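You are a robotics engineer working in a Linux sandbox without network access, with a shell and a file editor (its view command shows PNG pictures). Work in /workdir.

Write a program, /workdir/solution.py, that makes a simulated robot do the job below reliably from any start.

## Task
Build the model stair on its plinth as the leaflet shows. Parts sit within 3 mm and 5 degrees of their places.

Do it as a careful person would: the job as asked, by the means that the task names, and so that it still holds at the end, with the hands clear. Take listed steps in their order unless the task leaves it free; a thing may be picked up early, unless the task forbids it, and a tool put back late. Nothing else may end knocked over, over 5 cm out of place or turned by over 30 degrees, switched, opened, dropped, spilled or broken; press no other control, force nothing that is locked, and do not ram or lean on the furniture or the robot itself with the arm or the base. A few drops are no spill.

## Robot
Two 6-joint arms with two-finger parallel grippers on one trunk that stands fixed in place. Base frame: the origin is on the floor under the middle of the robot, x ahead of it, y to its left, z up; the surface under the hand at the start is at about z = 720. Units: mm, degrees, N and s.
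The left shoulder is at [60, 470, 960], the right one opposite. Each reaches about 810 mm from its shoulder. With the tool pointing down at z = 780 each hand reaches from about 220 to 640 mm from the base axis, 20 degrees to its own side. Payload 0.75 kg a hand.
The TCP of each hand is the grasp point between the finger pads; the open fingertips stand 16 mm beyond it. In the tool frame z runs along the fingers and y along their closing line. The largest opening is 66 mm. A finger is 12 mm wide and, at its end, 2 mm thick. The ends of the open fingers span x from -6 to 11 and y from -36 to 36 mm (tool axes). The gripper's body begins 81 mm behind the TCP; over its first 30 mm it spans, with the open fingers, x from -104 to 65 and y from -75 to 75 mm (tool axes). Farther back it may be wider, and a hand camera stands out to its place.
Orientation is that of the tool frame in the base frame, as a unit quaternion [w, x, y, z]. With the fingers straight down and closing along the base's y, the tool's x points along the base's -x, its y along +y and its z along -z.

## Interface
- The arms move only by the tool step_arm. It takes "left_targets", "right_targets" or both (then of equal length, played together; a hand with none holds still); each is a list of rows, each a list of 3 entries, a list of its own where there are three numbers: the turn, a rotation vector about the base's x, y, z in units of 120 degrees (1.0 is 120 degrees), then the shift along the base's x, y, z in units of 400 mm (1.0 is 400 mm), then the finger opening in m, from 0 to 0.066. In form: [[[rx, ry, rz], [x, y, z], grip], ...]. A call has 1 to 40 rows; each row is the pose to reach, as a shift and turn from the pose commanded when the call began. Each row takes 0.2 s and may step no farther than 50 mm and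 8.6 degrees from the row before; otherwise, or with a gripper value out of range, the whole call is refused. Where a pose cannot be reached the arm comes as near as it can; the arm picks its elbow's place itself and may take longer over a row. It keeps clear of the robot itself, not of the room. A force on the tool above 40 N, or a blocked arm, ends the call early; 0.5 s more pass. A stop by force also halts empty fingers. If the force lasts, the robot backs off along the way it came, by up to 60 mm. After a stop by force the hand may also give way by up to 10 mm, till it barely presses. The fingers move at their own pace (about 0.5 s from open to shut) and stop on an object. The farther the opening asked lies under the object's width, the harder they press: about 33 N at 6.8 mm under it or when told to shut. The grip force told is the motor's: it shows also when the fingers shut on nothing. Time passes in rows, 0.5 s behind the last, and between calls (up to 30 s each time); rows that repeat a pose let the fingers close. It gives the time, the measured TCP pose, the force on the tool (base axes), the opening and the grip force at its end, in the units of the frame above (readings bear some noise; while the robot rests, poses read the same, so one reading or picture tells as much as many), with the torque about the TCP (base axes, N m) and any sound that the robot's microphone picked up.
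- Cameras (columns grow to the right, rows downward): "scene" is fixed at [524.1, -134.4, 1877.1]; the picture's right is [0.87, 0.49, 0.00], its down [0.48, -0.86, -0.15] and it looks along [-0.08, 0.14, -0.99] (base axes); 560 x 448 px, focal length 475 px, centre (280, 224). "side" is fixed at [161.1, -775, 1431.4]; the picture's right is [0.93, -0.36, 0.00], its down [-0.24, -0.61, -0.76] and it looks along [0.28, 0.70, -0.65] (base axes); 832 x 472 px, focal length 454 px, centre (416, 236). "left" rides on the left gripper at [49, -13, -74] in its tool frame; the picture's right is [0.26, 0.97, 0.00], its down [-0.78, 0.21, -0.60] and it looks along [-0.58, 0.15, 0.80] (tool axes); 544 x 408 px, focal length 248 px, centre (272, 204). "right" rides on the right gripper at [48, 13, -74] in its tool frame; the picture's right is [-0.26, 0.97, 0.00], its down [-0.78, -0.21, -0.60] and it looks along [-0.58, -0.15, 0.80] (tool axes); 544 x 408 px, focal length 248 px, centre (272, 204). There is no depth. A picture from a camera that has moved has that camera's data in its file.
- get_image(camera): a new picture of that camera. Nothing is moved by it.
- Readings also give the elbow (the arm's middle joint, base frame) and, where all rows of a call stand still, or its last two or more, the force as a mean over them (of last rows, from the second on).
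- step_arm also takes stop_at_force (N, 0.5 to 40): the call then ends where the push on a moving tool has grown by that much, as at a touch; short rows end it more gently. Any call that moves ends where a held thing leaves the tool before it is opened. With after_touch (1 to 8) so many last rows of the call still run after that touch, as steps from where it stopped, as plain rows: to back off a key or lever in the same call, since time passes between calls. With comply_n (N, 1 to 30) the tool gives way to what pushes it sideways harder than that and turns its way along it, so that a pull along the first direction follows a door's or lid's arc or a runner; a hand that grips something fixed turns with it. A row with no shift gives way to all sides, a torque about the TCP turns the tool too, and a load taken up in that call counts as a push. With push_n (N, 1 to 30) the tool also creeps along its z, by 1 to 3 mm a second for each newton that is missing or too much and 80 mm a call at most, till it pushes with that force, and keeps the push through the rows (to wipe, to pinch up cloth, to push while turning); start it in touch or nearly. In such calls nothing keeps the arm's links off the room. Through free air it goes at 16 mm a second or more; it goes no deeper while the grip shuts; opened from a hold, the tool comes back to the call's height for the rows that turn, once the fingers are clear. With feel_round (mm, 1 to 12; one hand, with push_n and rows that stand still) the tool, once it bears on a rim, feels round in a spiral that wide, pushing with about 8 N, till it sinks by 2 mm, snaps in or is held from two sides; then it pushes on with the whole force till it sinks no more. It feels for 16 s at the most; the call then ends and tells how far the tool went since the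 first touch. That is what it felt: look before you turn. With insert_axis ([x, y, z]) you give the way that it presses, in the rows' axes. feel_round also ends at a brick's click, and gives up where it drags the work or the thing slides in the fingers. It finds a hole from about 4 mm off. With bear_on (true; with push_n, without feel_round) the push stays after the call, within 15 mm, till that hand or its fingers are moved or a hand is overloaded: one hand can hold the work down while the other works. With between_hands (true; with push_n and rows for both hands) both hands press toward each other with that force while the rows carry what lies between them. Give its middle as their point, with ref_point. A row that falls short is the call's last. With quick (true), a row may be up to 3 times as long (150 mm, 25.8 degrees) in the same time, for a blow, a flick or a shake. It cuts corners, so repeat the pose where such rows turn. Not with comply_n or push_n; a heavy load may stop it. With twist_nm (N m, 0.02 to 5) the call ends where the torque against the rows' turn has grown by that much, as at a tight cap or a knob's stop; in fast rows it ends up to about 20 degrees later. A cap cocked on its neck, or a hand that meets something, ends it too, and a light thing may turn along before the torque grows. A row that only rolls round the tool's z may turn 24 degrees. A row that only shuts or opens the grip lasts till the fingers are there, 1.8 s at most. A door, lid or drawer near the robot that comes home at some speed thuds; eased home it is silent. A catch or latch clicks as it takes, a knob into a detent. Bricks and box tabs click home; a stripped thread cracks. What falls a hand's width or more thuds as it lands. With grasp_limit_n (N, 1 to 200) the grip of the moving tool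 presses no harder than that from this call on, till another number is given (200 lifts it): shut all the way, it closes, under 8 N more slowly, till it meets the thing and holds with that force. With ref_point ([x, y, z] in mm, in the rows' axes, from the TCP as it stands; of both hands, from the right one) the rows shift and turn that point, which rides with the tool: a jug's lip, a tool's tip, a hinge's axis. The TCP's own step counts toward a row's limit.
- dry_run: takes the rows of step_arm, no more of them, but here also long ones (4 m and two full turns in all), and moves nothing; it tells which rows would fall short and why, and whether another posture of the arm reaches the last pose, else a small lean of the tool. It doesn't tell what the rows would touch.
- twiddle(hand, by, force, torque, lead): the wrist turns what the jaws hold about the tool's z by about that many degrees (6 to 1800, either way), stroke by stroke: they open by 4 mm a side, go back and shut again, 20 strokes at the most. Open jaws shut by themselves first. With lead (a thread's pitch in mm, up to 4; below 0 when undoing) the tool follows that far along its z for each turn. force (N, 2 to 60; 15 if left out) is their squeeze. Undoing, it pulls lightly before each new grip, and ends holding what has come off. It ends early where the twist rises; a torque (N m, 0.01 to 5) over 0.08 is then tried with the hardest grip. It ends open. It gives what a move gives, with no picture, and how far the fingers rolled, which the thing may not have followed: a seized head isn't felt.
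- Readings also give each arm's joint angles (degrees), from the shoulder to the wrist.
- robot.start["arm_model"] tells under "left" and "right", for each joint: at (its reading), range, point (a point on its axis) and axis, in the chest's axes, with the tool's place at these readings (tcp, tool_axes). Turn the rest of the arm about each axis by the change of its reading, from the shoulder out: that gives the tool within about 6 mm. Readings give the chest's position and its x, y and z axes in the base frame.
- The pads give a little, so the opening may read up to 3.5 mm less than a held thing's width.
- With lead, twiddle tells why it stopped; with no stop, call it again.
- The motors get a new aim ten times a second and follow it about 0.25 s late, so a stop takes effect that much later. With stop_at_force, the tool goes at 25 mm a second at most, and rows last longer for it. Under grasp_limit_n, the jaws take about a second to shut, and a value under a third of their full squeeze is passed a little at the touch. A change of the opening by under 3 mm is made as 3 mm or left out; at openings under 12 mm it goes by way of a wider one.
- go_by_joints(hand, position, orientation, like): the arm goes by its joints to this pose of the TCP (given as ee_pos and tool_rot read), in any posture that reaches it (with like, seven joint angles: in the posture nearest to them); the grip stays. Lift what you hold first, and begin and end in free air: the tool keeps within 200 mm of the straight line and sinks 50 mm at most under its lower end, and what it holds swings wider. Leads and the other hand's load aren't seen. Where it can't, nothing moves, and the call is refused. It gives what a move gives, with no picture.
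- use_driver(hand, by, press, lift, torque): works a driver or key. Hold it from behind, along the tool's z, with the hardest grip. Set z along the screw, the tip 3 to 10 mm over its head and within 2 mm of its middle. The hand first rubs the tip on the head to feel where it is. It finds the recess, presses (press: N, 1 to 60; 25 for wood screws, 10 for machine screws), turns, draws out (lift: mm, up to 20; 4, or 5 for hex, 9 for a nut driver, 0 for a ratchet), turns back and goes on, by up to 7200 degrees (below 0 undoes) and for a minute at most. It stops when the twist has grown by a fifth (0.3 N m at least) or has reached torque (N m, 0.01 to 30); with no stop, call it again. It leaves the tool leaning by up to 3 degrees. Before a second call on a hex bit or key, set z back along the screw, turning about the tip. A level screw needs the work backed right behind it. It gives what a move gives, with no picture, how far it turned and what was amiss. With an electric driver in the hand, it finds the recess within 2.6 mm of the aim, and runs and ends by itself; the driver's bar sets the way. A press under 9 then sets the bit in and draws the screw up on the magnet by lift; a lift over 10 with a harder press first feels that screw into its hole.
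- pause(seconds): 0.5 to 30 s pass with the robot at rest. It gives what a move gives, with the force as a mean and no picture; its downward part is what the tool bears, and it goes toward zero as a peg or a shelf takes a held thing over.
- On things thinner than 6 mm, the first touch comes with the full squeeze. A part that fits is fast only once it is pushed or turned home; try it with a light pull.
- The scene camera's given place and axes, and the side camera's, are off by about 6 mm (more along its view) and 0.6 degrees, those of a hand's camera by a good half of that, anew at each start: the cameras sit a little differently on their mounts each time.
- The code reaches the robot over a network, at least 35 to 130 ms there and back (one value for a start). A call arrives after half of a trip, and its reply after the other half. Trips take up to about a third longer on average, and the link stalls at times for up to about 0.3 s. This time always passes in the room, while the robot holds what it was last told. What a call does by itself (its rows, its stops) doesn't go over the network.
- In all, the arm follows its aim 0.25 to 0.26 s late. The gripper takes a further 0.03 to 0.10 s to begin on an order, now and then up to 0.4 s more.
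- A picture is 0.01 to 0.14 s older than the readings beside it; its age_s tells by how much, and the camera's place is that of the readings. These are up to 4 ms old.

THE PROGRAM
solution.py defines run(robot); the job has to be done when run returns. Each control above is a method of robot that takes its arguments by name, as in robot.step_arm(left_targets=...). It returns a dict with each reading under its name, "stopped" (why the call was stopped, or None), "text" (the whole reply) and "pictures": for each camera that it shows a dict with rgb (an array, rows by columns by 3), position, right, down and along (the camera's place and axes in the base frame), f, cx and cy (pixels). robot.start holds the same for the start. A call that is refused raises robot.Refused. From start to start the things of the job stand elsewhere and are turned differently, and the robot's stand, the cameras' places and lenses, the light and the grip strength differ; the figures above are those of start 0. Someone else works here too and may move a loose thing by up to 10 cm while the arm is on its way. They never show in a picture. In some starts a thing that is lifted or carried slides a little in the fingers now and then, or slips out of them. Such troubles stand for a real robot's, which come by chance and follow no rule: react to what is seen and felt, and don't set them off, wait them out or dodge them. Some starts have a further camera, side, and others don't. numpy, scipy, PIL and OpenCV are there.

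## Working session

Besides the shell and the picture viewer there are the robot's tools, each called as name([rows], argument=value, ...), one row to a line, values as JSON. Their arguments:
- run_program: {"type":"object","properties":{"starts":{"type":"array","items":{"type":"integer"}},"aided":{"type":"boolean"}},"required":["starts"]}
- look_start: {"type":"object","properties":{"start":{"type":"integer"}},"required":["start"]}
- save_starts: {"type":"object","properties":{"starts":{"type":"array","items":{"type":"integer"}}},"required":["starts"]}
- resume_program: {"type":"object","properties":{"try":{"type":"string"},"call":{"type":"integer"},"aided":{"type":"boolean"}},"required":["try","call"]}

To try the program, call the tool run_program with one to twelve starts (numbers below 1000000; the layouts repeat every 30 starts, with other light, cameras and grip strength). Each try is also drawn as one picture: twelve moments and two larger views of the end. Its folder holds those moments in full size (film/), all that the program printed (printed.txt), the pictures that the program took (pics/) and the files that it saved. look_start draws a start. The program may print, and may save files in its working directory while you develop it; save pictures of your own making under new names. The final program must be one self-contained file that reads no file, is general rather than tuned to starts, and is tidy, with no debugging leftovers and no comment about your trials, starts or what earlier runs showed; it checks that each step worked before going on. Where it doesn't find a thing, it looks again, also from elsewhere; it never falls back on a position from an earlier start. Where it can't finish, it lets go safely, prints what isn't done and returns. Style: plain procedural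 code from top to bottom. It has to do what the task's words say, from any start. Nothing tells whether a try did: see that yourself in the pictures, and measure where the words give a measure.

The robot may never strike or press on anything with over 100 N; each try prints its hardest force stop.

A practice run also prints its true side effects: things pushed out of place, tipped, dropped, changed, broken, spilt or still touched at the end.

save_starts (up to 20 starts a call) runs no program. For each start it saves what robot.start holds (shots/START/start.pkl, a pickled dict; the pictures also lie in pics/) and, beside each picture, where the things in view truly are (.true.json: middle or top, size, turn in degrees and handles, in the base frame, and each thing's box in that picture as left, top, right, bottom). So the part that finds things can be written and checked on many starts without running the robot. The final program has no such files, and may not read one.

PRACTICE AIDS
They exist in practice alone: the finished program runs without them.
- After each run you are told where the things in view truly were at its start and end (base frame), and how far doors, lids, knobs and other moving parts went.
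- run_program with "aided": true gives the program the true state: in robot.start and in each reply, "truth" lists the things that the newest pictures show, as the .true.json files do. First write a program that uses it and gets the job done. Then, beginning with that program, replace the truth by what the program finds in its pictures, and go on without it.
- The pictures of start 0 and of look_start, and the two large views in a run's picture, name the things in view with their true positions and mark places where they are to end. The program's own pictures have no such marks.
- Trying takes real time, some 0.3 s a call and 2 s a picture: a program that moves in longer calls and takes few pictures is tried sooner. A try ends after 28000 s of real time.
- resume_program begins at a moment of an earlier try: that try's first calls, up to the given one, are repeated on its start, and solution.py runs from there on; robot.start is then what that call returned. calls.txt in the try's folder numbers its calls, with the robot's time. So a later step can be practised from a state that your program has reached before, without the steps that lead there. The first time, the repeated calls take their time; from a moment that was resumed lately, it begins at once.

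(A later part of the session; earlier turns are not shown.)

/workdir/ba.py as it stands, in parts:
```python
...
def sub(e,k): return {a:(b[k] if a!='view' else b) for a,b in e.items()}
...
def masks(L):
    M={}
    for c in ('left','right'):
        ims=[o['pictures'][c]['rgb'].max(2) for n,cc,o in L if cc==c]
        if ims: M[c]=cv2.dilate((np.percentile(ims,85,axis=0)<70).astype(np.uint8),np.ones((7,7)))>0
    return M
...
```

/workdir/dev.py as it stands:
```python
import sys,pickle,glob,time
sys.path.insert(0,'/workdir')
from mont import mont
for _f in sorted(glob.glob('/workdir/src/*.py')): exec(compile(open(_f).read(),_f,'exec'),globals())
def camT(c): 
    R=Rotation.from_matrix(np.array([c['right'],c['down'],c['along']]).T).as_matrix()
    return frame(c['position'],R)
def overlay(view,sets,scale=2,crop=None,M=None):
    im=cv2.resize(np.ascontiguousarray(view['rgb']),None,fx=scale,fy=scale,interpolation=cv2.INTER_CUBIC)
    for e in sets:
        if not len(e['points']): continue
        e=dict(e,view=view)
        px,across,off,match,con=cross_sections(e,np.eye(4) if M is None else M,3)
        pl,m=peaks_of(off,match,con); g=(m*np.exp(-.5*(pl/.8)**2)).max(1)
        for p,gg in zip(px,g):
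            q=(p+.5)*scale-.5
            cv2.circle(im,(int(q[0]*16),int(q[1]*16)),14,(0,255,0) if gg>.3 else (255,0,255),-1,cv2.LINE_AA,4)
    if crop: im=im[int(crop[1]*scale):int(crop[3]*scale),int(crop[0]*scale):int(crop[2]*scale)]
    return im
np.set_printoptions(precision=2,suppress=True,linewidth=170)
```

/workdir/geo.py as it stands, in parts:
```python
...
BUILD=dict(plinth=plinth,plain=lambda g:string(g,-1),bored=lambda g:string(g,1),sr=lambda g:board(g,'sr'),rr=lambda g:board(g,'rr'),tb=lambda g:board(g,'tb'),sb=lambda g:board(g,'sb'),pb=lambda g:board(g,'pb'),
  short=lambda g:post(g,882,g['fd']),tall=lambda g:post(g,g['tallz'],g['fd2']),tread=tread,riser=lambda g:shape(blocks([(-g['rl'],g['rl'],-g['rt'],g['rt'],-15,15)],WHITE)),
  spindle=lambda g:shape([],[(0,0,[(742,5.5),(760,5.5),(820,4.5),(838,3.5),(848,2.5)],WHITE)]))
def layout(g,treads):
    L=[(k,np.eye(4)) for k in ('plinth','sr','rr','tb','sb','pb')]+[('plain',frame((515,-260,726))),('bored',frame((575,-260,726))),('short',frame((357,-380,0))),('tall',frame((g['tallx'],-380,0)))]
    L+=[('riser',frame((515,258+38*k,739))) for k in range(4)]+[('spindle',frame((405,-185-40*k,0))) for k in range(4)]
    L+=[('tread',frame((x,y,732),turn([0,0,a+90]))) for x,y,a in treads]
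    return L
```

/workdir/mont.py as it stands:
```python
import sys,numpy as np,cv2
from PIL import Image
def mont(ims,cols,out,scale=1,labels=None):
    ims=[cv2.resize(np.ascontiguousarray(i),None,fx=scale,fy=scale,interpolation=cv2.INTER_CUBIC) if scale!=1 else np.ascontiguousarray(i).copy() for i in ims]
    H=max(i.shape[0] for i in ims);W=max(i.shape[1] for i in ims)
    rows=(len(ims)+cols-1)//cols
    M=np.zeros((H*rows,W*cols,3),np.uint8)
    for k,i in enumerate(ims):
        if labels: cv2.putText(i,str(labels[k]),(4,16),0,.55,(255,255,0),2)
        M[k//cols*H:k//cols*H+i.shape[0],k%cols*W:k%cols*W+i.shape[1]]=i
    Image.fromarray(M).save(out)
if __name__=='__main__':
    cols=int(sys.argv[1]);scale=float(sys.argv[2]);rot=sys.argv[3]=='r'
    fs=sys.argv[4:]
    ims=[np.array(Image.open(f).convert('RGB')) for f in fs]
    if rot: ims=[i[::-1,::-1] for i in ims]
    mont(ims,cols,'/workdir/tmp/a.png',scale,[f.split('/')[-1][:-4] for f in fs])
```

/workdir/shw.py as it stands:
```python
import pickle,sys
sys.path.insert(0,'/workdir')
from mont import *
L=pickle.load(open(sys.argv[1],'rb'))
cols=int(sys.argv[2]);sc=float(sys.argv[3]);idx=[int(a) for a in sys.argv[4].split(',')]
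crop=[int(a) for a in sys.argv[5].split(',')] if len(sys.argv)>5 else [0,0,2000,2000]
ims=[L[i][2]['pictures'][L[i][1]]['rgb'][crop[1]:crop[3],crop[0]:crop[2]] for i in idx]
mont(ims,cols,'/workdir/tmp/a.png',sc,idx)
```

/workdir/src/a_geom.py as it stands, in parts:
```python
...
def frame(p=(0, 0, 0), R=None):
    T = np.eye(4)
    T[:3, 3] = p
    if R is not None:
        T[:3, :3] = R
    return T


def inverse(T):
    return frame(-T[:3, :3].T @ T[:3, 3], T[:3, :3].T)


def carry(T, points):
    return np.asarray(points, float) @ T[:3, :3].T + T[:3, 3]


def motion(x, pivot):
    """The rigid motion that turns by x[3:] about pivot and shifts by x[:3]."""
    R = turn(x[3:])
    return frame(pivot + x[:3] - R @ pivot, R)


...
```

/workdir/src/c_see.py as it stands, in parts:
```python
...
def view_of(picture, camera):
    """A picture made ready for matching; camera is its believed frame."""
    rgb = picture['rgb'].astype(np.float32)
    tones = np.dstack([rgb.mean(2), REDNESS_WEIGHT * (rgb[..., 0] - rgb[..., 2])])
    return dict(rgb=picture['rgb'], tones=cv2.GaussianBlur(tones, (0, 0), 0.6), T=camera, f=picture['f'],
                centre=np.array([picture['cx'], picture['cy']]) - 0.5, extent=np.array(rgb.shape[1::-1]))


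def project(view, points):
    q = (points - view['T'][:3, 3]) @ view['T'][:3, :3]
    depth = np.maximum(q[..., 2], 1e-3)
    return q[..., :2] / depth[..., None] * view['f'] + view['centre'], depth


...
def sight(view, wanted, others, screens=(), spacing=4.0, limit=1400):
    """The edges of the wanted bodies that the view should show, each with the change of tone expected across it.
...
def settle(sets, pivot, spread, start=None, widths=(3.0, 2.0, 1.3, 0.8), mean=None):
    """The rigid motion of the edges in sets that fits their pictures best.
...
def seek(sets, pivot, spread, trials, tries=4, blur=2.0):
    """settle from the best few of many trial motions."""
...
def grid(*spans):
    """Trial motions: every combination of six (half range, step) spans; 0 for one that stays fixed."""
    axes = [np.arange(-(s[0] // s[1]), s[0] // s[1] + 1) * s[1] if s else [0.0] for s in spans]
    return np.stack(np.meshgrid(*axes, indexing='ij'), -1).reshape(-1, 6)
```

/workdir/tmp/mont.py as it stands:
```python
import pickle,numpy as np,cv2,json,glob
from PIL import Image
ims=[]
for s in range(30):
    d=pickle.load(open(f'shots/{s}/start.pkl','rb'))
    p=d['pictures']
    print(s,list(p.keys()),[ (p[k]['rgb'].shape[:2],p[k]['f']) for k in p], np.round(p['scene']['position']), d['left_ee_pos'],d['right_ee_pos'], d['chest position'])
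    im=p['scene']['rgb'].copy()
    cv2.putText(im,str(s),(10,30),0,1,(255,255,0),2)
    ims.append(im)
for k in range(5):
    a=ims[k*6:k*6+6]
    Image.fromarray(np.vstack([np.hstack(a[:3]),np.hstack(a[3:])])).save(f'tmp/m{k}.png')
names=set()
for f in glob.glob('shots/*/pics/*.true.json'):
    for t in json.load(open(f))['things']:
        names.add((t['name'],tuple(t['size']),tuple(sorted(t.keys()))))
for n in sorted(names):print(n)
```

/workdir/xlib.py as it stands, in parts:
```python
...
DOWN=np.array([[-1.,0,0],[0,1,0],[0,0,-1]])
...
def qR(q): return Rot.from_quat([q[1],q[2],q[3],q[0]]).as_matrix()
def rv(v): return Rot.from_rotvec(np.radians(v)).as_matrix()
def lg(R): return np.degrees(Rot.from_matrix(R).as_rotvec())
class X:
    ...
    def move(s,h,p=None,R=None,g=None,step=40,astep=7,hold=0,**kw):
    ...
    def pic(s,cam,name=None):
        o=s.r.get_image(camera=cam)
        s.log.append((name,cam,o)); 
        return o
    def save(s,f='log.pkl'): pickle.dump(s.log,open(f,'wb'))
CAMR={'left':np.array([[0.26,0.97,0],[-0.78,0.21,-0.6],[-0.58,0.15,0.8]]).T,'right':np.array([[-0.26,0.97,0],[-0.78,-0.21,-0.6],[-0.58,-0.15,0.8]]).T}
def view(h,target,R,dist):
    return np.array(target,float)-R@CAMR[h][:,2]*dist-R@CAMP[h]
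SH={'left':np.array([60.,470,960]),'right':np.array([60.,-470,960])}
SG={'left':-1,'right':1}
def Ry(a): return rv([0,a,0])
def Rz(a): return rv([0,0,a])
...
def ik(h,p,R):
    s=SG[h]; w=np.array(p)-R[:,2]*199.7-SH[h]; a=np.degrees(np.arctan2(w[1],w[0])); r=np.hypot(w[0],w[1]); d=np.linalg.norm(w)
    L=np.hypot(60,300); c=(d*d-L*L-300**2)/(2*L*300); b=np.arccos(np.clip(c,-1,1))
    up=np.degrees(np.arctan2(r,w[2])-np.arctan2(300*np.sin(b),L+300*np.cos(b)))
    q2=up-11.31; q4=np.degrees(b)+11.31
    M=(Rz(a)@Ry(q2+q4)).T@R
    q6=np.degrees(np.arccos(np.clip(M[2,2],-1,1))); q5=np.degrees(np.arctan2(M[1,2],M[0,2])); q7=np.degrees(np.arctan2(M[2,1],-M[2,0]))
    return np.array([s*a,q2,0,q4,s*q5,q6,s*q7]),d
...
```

View /workdir/tmp/a.png

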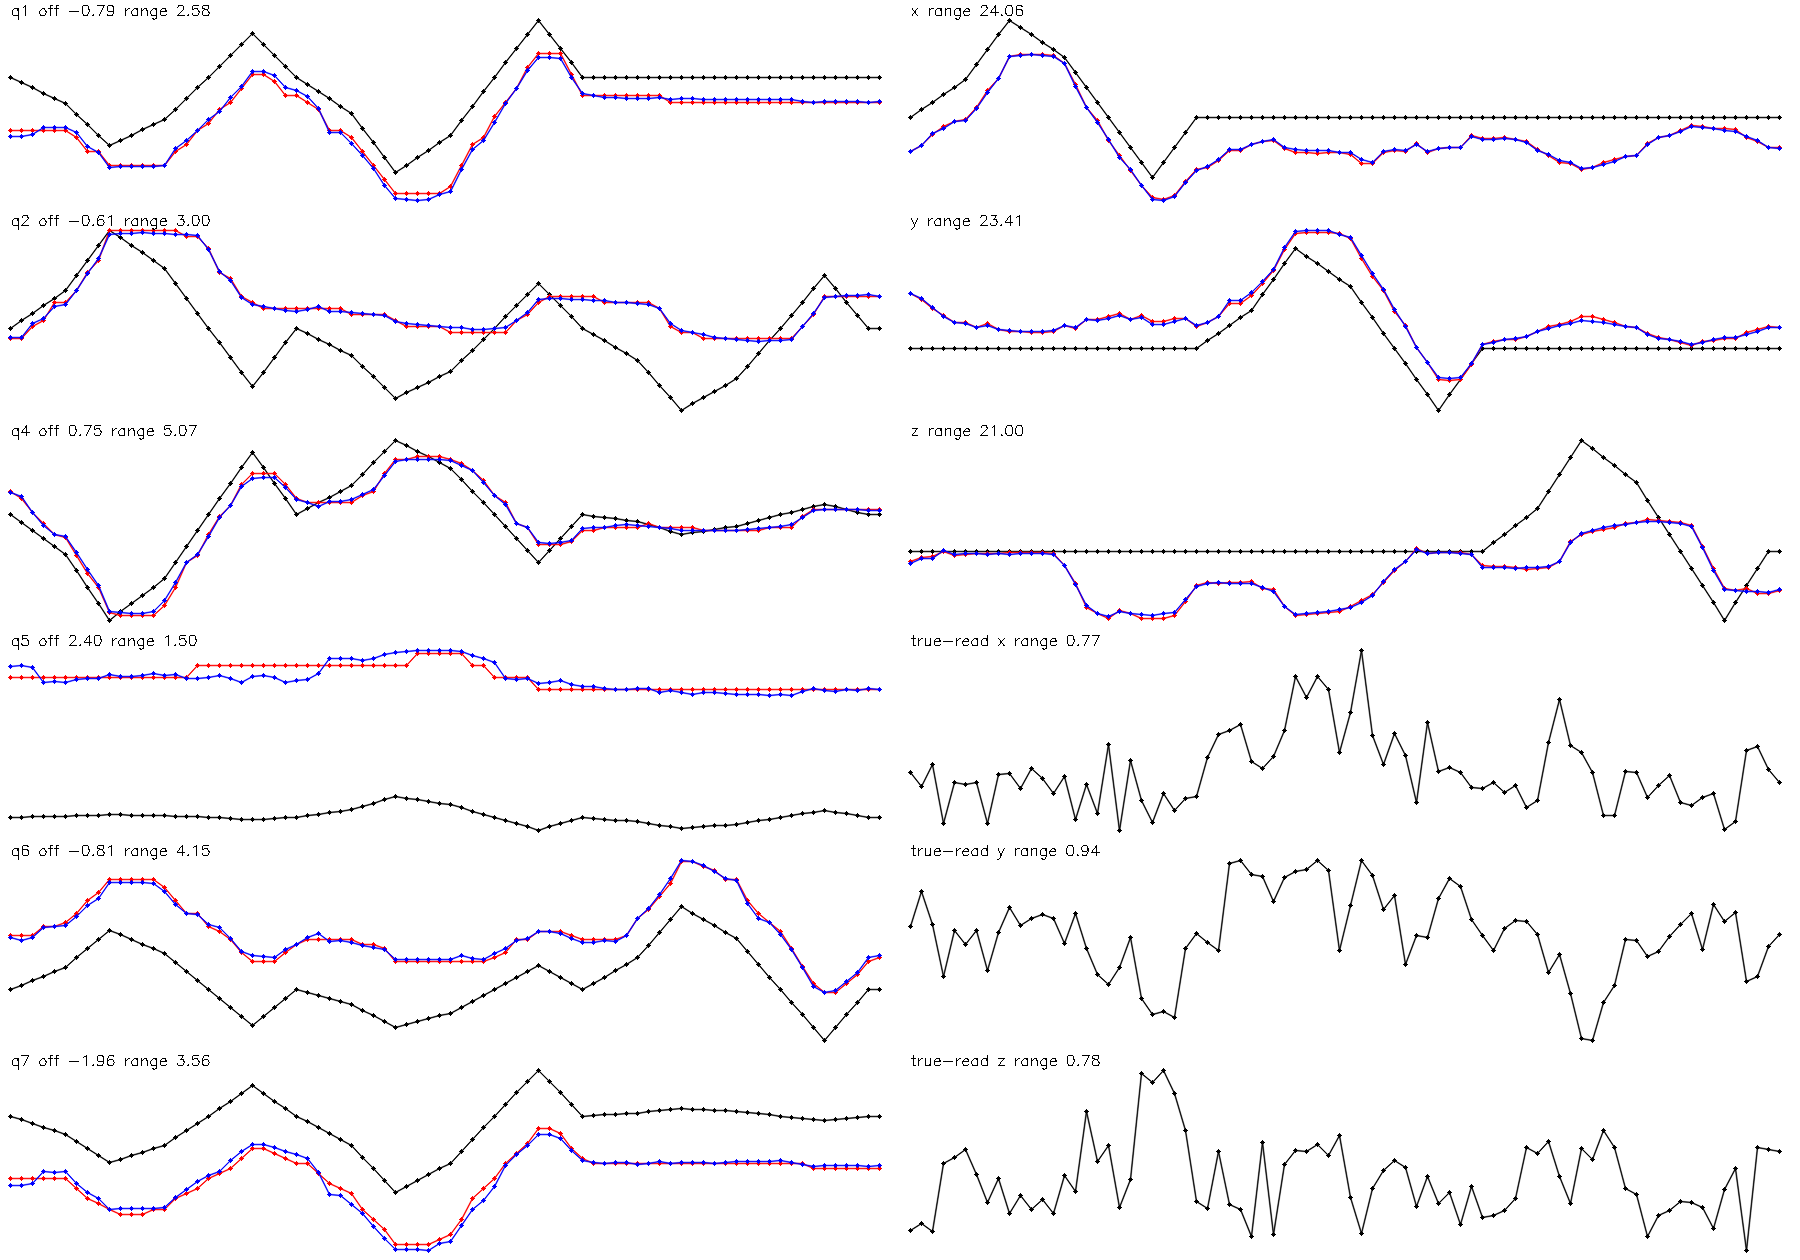

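```bash
cd /workdir; cat > solution.py <<'E'
import sys,os,time
sys.path.insert(0,'/workdir')
from xlib import *
def run(robot):
    x=X(robot); O=np.array([-50,50,0.]); rng=np.random.default_rng(1)
    def ok(h,p,R):
        q,d=ik(h,p,R)
        return not(d>592 or q[5]>118 or q[5]<20 or abs(q[6])>160 or abs(q[4])>100 or q[1]>66)
    def go(h,p,R,name=None):
        if not ok(h,p,R): print('SKIP',name,p,ik(h,p,R)); return
        x.move(h,p,R,hold=2)
        if name: x.pic(h,name)
    x.move('right',[300,-300,1030],DOWN)
    for h in ('left','right'):
        s=-SG[h]
        go(h,[560,80+s*330 if h=='right' else 400,1000] if h=='right' else [300,500,1000],DOWN)
        go(h,[430,-360,960] if h=='right' else [400,560,800],DOWN)
        for g in (66,50,30,14,0,66):
            x.move(h,g=g,hold=5); x.pic(h,'own')
        go(h,[350,s*330,1000],DOWN)
    for h in ('left','right'):
        s=-SG[h]; n=0
        while n<36:
            t=np.array([rng.uniform(380,540),rng.uniform(0,380) if h=='left' else rng.uniform(-380,30),760])+O
            a=rng.uniform(0,45); az=rng.uniform(-100,100)
            R=Rz(az)@Ry(-a)@Rz(-az)@Rz(rng.uniform(-120,120))@DOWN
            p=view(h,t,R,rng.uniform(260,380))
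            if p[2]<935 or p[2]>1080 or p[0]>520 or p[0]<220 or s*p[1]<-30 or (R@CAMR[h][:,2])[2]>-.55: continue
            p0,R0=x.cmd[h]; w=lg(R@R0.T)
            if not all(ok(h,p0+(p-p0)*k,rv(w*k)@R0) for k in np.linspace(0.05,1,12)): continue
            go(h,p,R,'cal'); n+=1
        p0,R0=x.cmd[h]
        go(h,[300,s*330,1000],DOWN)
    # the left gripper seen by the right camera
    for yaw in (0,45,90,135,-45,-90):
        go('left',[330,40,900],Rz(yaw)@DOWN)
        R=Rz(90)@Ry(-35)@DOWN
        go('right',view('right',[330,40,950],R,230),R,'other'); x.pic('left','self')
    x.save()
E
```

```text
(no output)
```

run_program(starts=[29,19])

```text
start 29: the program ran to its end; ended at 310 s after 199 calls; force stops 0; side effects: none; picture: runs/007_start29/film.png
truly, at the start (base frame, mm): plain string middle [465.0, -210.0, 790.0], turned -90.0 degrees; bored string middle [525.0, -210.0, 790.0], turned -90.0 degrees; riser middle [465.0, 422.0, 739.0], turned -90.0 degrees; tread middle [302.0, 485.0, 732.0], turned -90.0 degrees; spindle middle [355.0, -135.0, 786.0], turned -90.0 degrees; riser middle [465.0, 384.0, 739.0], turned -90.0 degrees; tread middle [309.0, 401.0, 732.0], turned -86.0 degrees; spindle middle [355.0, -175.0, 786.0], turned -90.0 degrees; riser middle [465.0, 346.0, 739.0], turned -90.0 degrees; tread middle [302.0, 324.0, 732.0], turned -90.0 degrees; spindle middle [355.0, -215.0, 786.0], turned -90.0 degrees; riser middle [465.0, 308.0, 739.0], turned -90.0 degrees; tread middle [301.0, 242.0, 732.0], turned -87.0 degrees; spindle middle [355.0, -255.0, 786.0], turned -90.0 degrees; handrail middle [399.0, -71.0, 728.0], turned -2.0 degrees; short newel post middle [307.0, -330.0, 804.0], turned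 -90.0 degrees
truly, at the end (base frame, mm): plain string middle [465.0, -210.0, 790.0], turned -90.0 degrees; bored string middle [525.0, -210.0, 790.0], turned -90.0 degrees; riser middle [465.0, 422.0, 739.0], turned -90.0 degrees; tread middle [302.0, 485.0, 732.0], turned -90.0 degrees; spindle middle [355.0, -135.0, 786.0], turned -90.0 degrees; riser middle [465.0, 384.0, 739.0], turned -90.0 degrees; tread middle [309.0, 401.0, 732.0], turned -86.0 degrees; spindle middle [355.0, -175.0, 786.0], turned -90.0 degrees; riser middle [465.0, 346.0, 739.0], turned -90.0 degrees; tread middle [302.0, 324.0, 732.0], turned -90.0 degrees; spindle middle [355.0, -215.0, 786.0], turned -90.0 degrees; riser middle [465.0, 308.0, 739.0], turned -90.0 degrees; tread middle [301.0, 242.0, 732.0], turned -87.0 degrees; spindle middle [355.0, -255.0, 786.0], turned -90.0 degrees; handrail middle [399.0, -71.0, 728.0], turned -2.0 degrees; short newel post middle [307.0, -330.0, 804.0], turned -90.0 degrees
SKIP None [560, -250, 1000] (array([ 23.74949449,  44.99000842,   0.        ,  31.52635722,
         0.        , 103.48363436,  23.74949449]), np.float64(596.5367465630261))
SKIP None [330, 40, 900] (array([  57.87500156,   33.97574887,    0.        ,   70.61056949,
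         -0.        ,   75.41368164, -167.12499844]), np.float64(526.6080990641902))

start 19: the program ran to its end; ended at 315 s after 199 calls; force stops 0; side effects: none; picture: runs/007_start19/film.png
truly, at the start (base frame, mm): plain string middle [465.0, -210.0, 790.0], turned -90.0 degrees; bored string middle [525.0, -210.0, 790.0], turned -90.0 degrees; riser middle [465.0, 422.0, 739.0], turned -90.0 degrees; tread middle [315.0, 479.0, 732.0], turned -90.0 degrees; spindle middle [355.0, -135.0, 786.0], turned -90.0 degrees; riser middle [465.0, 384.0, 739.0], turned -90.0 degrees; tread middle [301.0, 405.0, 732.0], turned -89.0 degrees; spindle middle [355.0, -175.0, 786.0], turned -90.0 degrees; riser middle [465.0, 346.0, 739.0], turned -90.0 degrees; tread middle [312.0, 332.0, 732.0], turned -87.0 degrees; spindle middle [355.0, -215.0, 786.0], turned -90.0 degrees; riser middle [465.0, 308.0, 739.0], turned -90.0 degrees; tread middle [302.0, 240.0, 732.0], turned -90.0 degrees; spindle middle [355.0, -255.0, 786.0], turned -90.0 degrees; handrail middle [340.0, 32.0, 728.0], turned 92.0 degrees; short newel post middle [307.0, -330.0, 804.0], turned -90.0 degrees
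truly, at the end (base frame, mm): plain string middle [465.0, -210.0, 790.0], turned -90.0 degrees; bored string middle [525.0, -210.0, 790.0], turned -90.0 degrees; riser middle [465.0, 422.0, 739.0], turned -90.0 degrees; tread middle [315.0, 479.0, 732.0], turned -90.0 degrees; spindle middle [355.0, -135.0, 786.0], turned -90.0 degrees; riser middle [465.0, 384.0, 739.0], turned -90.0 degrees; tread middle [301.0, 405.0, 732.0], turned -89.0 degrees; spindle middle [355.0, -175.0, 786.0], turned -90.0 degrees; riser middle [465.0, 346.0, 739.0], turned -90.0 degrees; tread middle [312.0, 332.0, 732.0], turned -87.0 degrees; spindle middle [355.0, -215.0, 786.0], turned -90.0 degrees; riser middle [465.0, 308.0, 739.0], turned -90.0 degrees; tread middle [302.0, 240.0, 732.0], turned -90.0 degrees; spindle middle [355.0, -255.0, 786.0], turned -90.0 degrees; handrail middle [340.0, 32.0, 728.0], turned 92.0 degrees; short newel post middle [307.0, -330.0, 804.0], turned -90.0 degrees
SKIP None [560, -250, 1000] (array([ 23.74949449,  44.99000842,   0.        ,  31.52635722,
         0.        , 103.48363436,  23.74949449]), np.float64(596.5367465630261))
SKIP None [330, 40, 900] (array([  57.87500156,   33.97574887,    0.        ,   70.61056949,
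         -0.        ,   75.41368164, -167.12499844]), np.float64(526.6080990641902))
```

```bash
cd /workdir; python3 shw.py runs/007_start29/log.pkl 3 1.15 0,2,4,6,8,10 ; cp tmp/a.png tmp/b.png; python3 shw.py runs/007_start29/log.pkl 3 1.8 84,86,88,90,92,94 100,60,450,400
```

```text
(no output)
```

View /workdir/tmp/b.png

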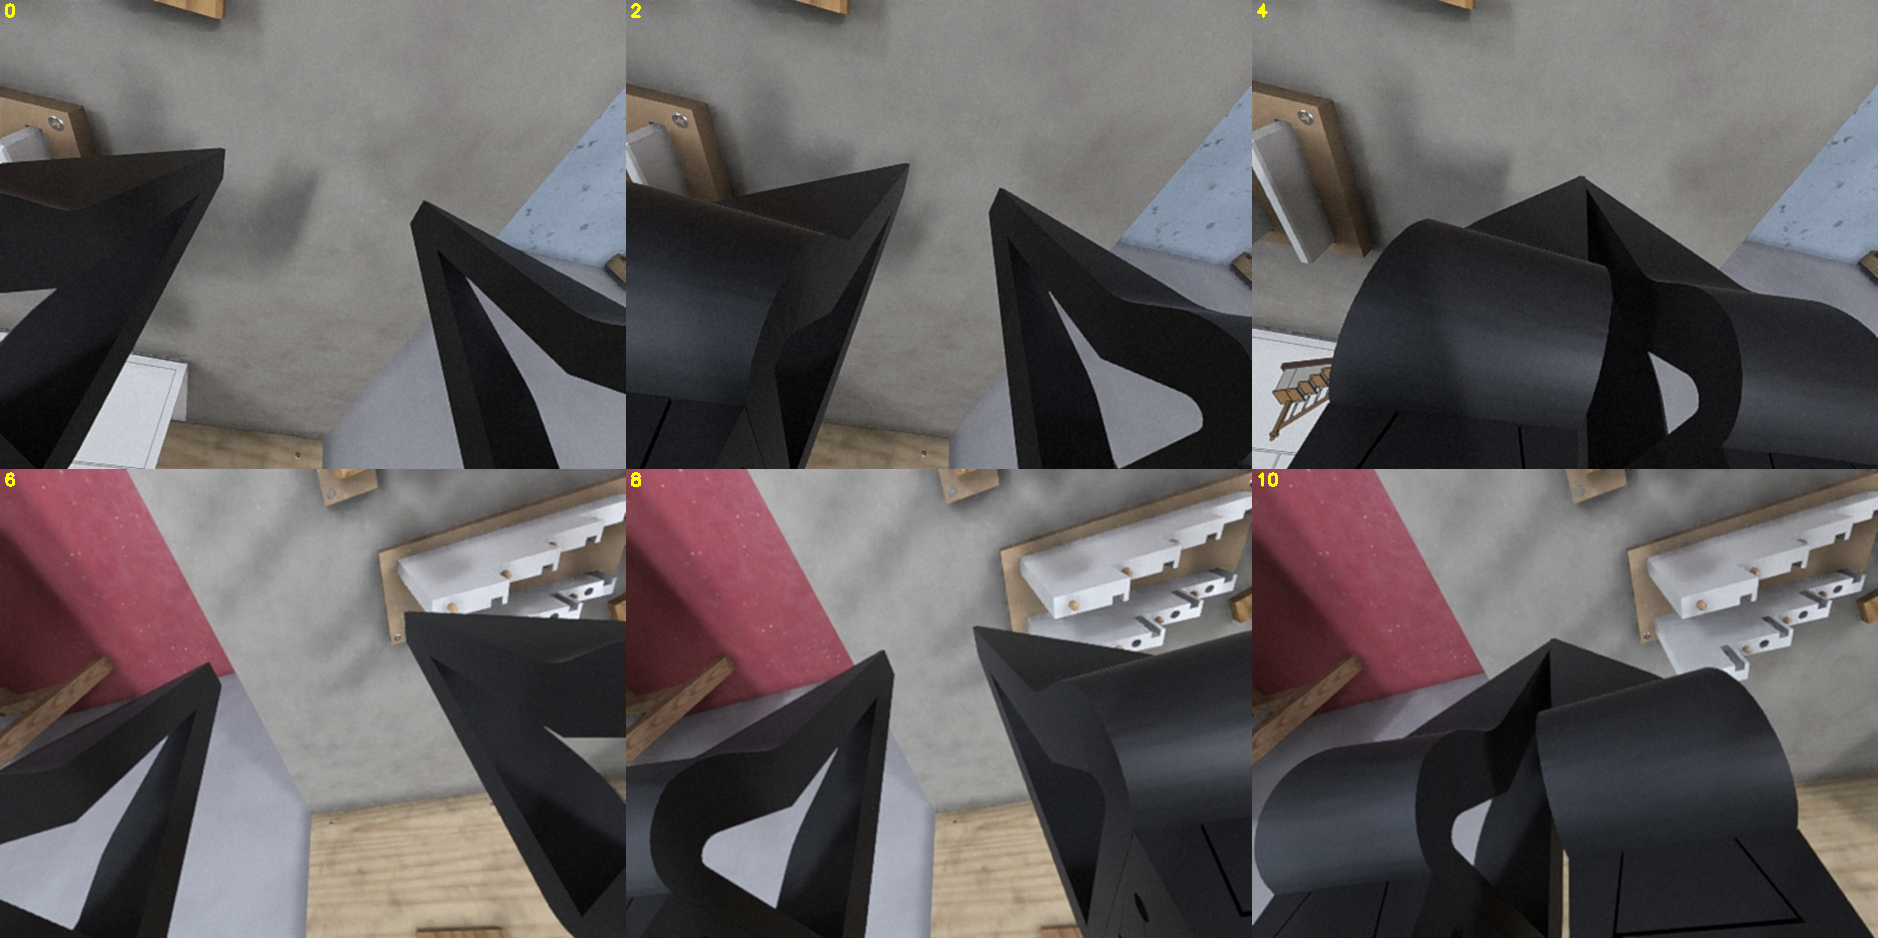

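View /workdir/tmp/a.png

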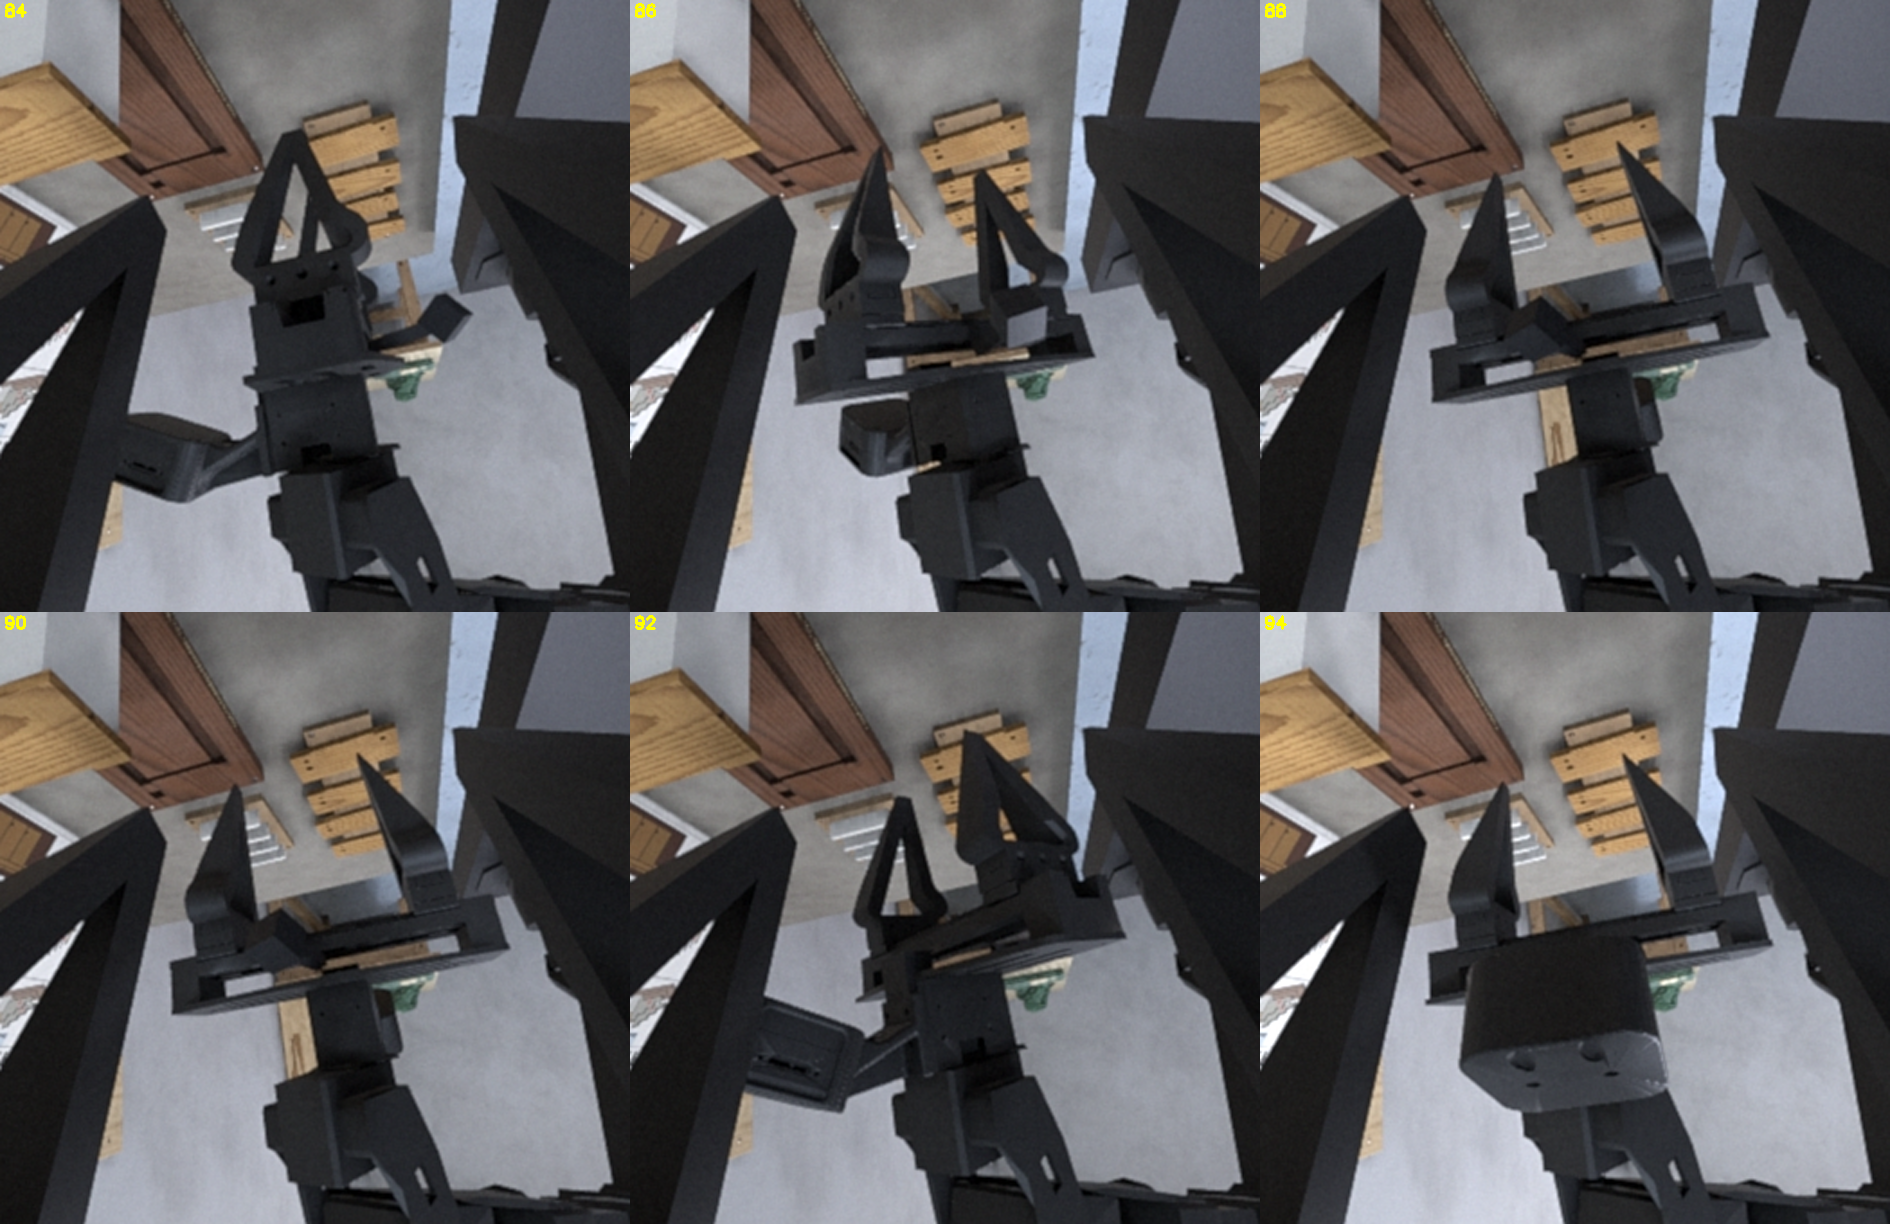

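```bash
cd /workdir; cat > tmp/t.py <<'E'
import sys;sys.path.insert(0,'/workdir')
from ba import *
g,views,poses=pickle.load(open('tmp/ba2.pkl','rb'))
S={k:f(g) for k,f in BUILD.items()}
trs={29:[(351,192,-87),(352,274,-90),(359,351,-86),(352,435,-90)],19:[(352,190,-90),(362,282,-87),(351,355,-89),(365,429,-90)]}
s=int(sys.argv[1])
L=pickle.load(open(f'runs/007_start{s}/log.pkl','rb'));M=masks([l for l in L if l[0]=='cal'])
B=[(S[k],T) for k,T in layout(g,trs[s])]
O=frame((50,-50,0));out=[];ims=[]
for i in range(len(L)):
    if L[i][0]=='own': continue
    h=L[i][1];pic=L[i][2]['pictures'][h]; T=O@camT(pic); rd=L[i][2]['reading']
    v=view_of(pic,T)
    for k in range(3):
        e=sight(v,B,[]); piv=v['T'][:3,3]-30*v['T'][:3,2]
        px=project(v,e['points'])[0].round().astype(int); e=sub(e,~M[h][px[:,1],px[:,0]])
        if k==0: x,cov,m=seek([e],piv,np.diag([8,8,8,4,4,4.])**2,grid(0,0,0,(6,.7),(6,.7),(6,1)))
        else: x,cov,m=settle([e],piv,np.diag([8,8,8,4,4,4.])**2)
        v['T']=inverse(motion(x,piv))@v['T']
    out.append(dict(i=i,h=h,T=inverse(O)@v['T'],T0=camT(pic),rd=rd,m=m.mean(),n=len(m),cov=cov,cmd=L[i][2]['cmd'][h],name=L[i][0]))
    print(i,h[0],len(m),m.mean().round(2),end=' | ')
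pickle.dump(out,open(f'tmp/cal{s}.pkl','wb'))
E
export OMP_NUM_THREADS=1; python3 tmp/t.py 29 > tmp/o1 & python3 tmp/t.py 19 > tmp/o2; wait; cat tmp/o1
cat > tmp/t2.py <<'E'
import sys;sys.path.insert(0,'/workdir')
from dev import *
import xlib
from scipy.optimize import least_squares
J=[0,1,3,4,5,6]
def chain(h,q):
    s=xlib.SG[h];Rz,Ry=xlib.Rz,xlib.Ry;S=xlib.SH[h]
    R1=Rz(s*q[0]);R2=R1@Ry(q[1]);e=S+R2@[60,0,300];R3=R2@Ry(q[2]);w=e+R3@[0,0,300];R4=R3@Rz(s*q[3]);R5=R4@Ry(q[4]);R=R5@Rz(s*q[5])
    return frame(w+R[:,2]*199.7,R),[S,S,e,w,w,w],[s*EZ,R1[:,1],R1[:,1],s*R3[:,2],R4[:,1],s*R[:,2]]
def grav(h,q):
    T,P,A=chain(h,q); ms=[(0.8,(P[1]+P[2])/2,1),(0.7,(P[2]+P[3])/2,2),(0.9,carry(T,[-15,0,-125]),5)]
    return np.array([sum(m*np.cross(c-P[j],-EZ)@A[j] for m,c,k in ms if j<=k) for j in range(6)])*9.81e-3
for s in (29,19):
  D0=pickle.load(open(f'tmp/cal{s}.pkl','rb'))
  for h in ('left','right'):
    D=[d for d in D0 if d['h']==h and d['m']>.45 and d['n']>200]
    for d in D:
        rd=d['rd'];d['tool']=frame(rd[h+'_ee_pos'],xlib.qR(rd[h+'_tool_rot']));d['q']=np.array(rd[h+'_joint angles'])[J];d['g']=grav(h,d['q'])
        d['qc']=xlib.ik(h,*d['cmd'])[0][J]
    mo=np.mean([gap(inverse(d['tool'])@d['T0'],inverse(D[0]['tool'])@D[0]['T0']) for d in D],0); M0=inverse(D[0]['tool'])@D[0]['T0']; M0=motion(mo,M0[:3,3])@M0
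    def res(x,use):
        r=[]
        for d in D:
            q=d['q']+x[:6]+use[0]*x[12:18]*d['g']+use[1]*x[18:24]*np.tanh(d['g']/np.array([1,.3,.2,.03,.03,.01]))+use[2]*x[24:30]*np.clip(d['qc']-d['q'],-1,1)+use[3]*(x[36:42]*np.sin(np.radians(d['q']))+x[42:48]*np.cos(np.radians(d['q'])))
            T=motion(use[4]*x[30:36],xlib.SH[h])@chain(h,q)[0]@inverse(chain(h,d['q'])[0])@d['T0']@inverse(M0)@motion(x[6:12],M0[:3,3])@M0
            r.append(gap(d['T'],T)*[1,1,1,4,4,4])
        return np.r_[np.ravel(r),x*.1]
    print(s,h,len(D))
    for use in ([0,0,0,0,0],[1,0,0,0,0],[1,1,0,0,0],[1,1,1,0,0],[1,1,0,0,1],[1,1,1,1,1]):
        o=least_squares(res,np.zeros(48),args=(use,),loss='soft_l1',max_nfev=8);r=o.fun[:-48].reshape(-1,6)/[1,1,1,4,4,4]
        print(use,np.sqrt((r**2).mean(0)))
        if use==[1,1,0,0,0] or use==[1,1,1,1,1]: print(o.x.reshape(-1,6)[:8 if use[3] else 4])
E
time python3 tmp/t2.py
```

```text
12 l 861 0.71 | 13 l 811 0.73 | 14 l 983 0.7 | 15 l 1103 0.73 | 16 l 938 0.71 | 17 l 985 0.69 | 18 l 1194 0.66 | 19 l 1128 0.71 | 20 l 923 0.74 | 21 l 1068 0.72 | 22 l 877 0.75 | 23 l 1252 0.64 | 24 l 1264 0.7 | 25 l 973 0.69 | 26 l 735 0.71 | 27 l 1124 0.64 | 28 l 918 0.7 | 29 l 1110 0.74 | 30 l 861 0.71 | 31 l 1033 0.74 | 32 l 1294 0.67 | 33 l 1114 0.71 | 34 l 985 0.69 | 35 l 864 0.73 | 36 l 1186 0.73 | 37 l 1006 0.7 | 38 l 890 0.74 | 39 l 988 0.74 | 40 l 1264 0.71 | 41 l 841 0.75 | 42 l 920 0.72 | 43 l 1124 0.75 | 44 l 825 0.74 | 45 l 1326 0.63 | 46 l 1309 0.71 | 47 l 1090 0.72 | 48 r 1299 0.63 | 49 r 977 0.65 | 50 r 822 0.62 | 51 r 912 0.65 | 52 r 964 0.65 | 53 r 663 0.62 | 54 r 691 0.62 | 55 r 985 0.59 | 56 r 944 0.59 | 57 r 1156 0.65 | 58 r 932 0.6 | 59 r 1019 0.56 | 60 r 721 0.57 | 61 r 808 0.64 | 62 r 1208 0.63 | 63 r 1187 0.65 | 64 r 1336 0.61 | 65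 r 1078 0.61 | 66 r 665 0.66 | 67 r 1046 0.66 | 68 r 1128 0.55 | 69 r 926 0.67 | 70 r 977 0.56 | 71 r 1099 0.63 | 72 r 1038 0.64 | 73 r 1009 0.64 | 74 r 857 0.68 | 75 r 1064 0.58 | 76 r 985 0.55 | 77 r 1141 0.56 | 78 r 867 0.58 | 79 r 1183 0.55 | 80 r 719 0.57 | 81 r 857 0.54 | 82 r 1201 0.7 | 83 r 1008 0.62 | 84 r 903 0.59 | 85 l 831 0.69 | 86 r 902 0.58 | 87 l 871 0.73 | 88 r 902 0.62 | 89 l 868 0.73 | 90 r 902 0.62 | 91 l 872 0.74 | 92 r 902 0.56 | 93 l 982 0.68 | 94 r 902 0.63 | 95 l 1168 0.6 | 29 left 42
[0, 0, 0, 0, 0] [1.6  3.12 2.65 0.19 0.36 0.22]
[1, 0, 0, 0, 0] [1.3  3.4  1.13 0.32 0.29 0.14]
[1, 1, 0, 0, 0] [1.62 3.12 1.2  0.3  0.31 0.24]
[[ 0.35 -1.37  1.18  1.71 -4.37 -0.21]
 [-2.01 -1.3   2.62  0.59 -0.04  1.84]
 [ 0.    0.16  0.1   0.32 -0.12 -0.06]
 [-0.   -1.37  1.18 -0.02 -0.06 -0.2 ]]
[1, 1, 1, 0, 0] [1.27 3.42 1.11 0.33 0.28 0.11]
[1, 1, 0, 0, 1] [1.27 1.92 1.05 0.21 0.16 0.13]
[1, 1, 1, 1, 1] [0.96 1.2  0.79 0.19 0.15 0.14]
[[-0.17 -0.22  0.53  1.24 -2.3  -0.75]
 [-1.47 -0.83  2.49  0.52  0.16  1.83]
 [-0.   -0.04  0.12  0.38 -0.01  0.05]
 [ 0.   -0.22  0.53 -0.01 -0.07  0.03]
 [ 0.11  0.09  0.23 -0.05 -0.06  0.16]
 [-4.06  0.49 -1.85 -0.25 -0.8   0.18]
 [ 0.35  0.19  0.27 -0.35 -1.85  0.06]
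 [ 0.03  0.06  0.86  0.7   0.27  0.04]]
29 right 42
[0, 0, 0, 0, 0] [0.75 0.49 0.56 0.09 0.17 0.07]
[1, 0, 0, 0, 0] [2.81 3.33 1.07 0.55 0.74 0.28]
[1, 1, 0, 0, 0] [2.81 3.01 1.18 0.61 0.76 0.29]
[[ 0.87  0.44 -0.01 -2.44 -0.23  1.72]
 [-0.58  0.44  0.2   0.54 -0.03  1.22]
 [-0.   -0.03 -0.09  0.01 -0.05  0.01]
 [-0.    0.44 -0.01 -0.17 -0.43  0.  ]]
[1, 1, 1, 0, 0] [2.33 1.97 1.55 0.88 0.93 0.45]
[1, 1, 0, 0, 1] [2.71 2.84 2.55 0.79 1.08 0.47]
[1, 1, 1, 1, 1] [2.61 2.41 2.15 0.59 0.81 0.59]
[[ 0.14  0.25 -0.02 -0.71 -0.15  0.91]
 [-0.21  0.13  0.08  0.27 -0.08  0.75]
 [ 0.   -0.05 -0.09 -0.02 -0.04  0.  ]
 [-0.    0.25 -0.02 -0.13 -0.3   0.13]
 [ 0.2   0.04  0.16 -0.08 -0.04  0.25]
 [-0.06  0.2  -0.05 -1.01 -0.55  0.14]
 [ 0.05 -0.22 -0.01 -0.04 -0.15 -0.02]
 [ 0.13  0.3  -0.21 -0.68 -0.05  0.3 ]]
19 left 42
[0, 0, 0, 0, 0] [1.5  2.24 1.33 0.16 0.18 0.1 ]
[1, 0, 0, 0, 0] [1.62 2.04 0.97 0.16 0.25 0.16]
[1, 1, 0, 0, 0] [1.73 2.18 1.01 0.42 0.31 0.24]
[[ 1.26  0.76 -0.18 -4.37  2.37 -1.59]
 [ 6.54  0.49 -1.21 -0.05  0.16 -0.19]
 [ 0.   -0.05 -0.4  -0.12 -0.59 -0.12]
 [ 0.    0.76 -0.18  0.19  0.03  0.19]]
[1, 1, 1, 0, 0] [2.27 1.81 1.24 0.18 0.25 0.19]
[1, 1, 0, 0, 1] [1.59 1.54 1.65 0.32 0.14 0.14]
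[1, 1, 1, 1, 1] [3.66 2.59 2.23 0.35 0.3  0.32]
[[ 0.42  0.17 -0.08 -1.79  1.23 -0.93]
 [ 0.81  0.03 -0.08  0.04 -0.26  0.72]
 [ 0.   -0.02 -0.34 -0.01 -0.   -0.  ]
 [ 0.    0.17 -0.08  0.03  0.24  0.12]
 [-0.97 -0.18 -0.08  0.35 -0.27 -0.37]
 [ 0.19 -0.09  0.24  0.73 -0.31 -0.42]
 [ 0.14 -0.14 -0.19  0.1   1.18  0.33]
 [ 0.42  0.19 -0.28 -1.68  0.11 -0.36]]
19 right 42
[0, 0, 0, 0, 0] [1.39 0.96 0.97 0.14 0.27 0.11]
[1, 0, 0, 0, 0] [2.04 1.86 1.11 0.5  0.87 0.31]
[1, 1, 0, 0, 0] [1.84 2.03 1.18 0.44 0.98 0.34]
[[ 0.91 -0.35 -0.04 -1.   -0.47  1.04]
 [-0.01  0.12 -0.05  0.49 -0.25  0.94]
 [ 0.    0.06 -0.02  0.08 -0.06  0.  ]
 [-0.   -0.35 -0.04  0.32 -0.34  0.03]]
[1, 1, 1, 0, 0] [1.96 1.93 1.13 0.49 1.01 0.54]
[1, 1, 0, 0, 1] [1.74 1.88 1.73 0.42 0.67 0.3 ]
[1, 1, 1, 1, 1] [1.45 1.65 1.58 0.29 0.39 0.39]
[[ 0.25 -0.08 -0.01 -0.44 -0.34  0.82]
 [-0.04  0.05 -0.02  0.17 -0.31  0.77]
 [ 0.   -0.04 -0.05  0.03 -0.03  0.  ]
 [-0.   -0.08 -0.01  0.1  -0.19  0.15]
 [ 0.02  0.    0.12 -0.02  0.12  0.22]
 [-0.16  0.1  -0.03 -0.67 -0.61  0.25]
 [ 0.28  0.06  0.01 -0.08 -0.32 -0.02]
 [ 0.08 -0.07 -0.06 -0.41 -0.06  0.2 ]]
real	1m9.632s
user	1m9.525s
sys	0m0.064s
```

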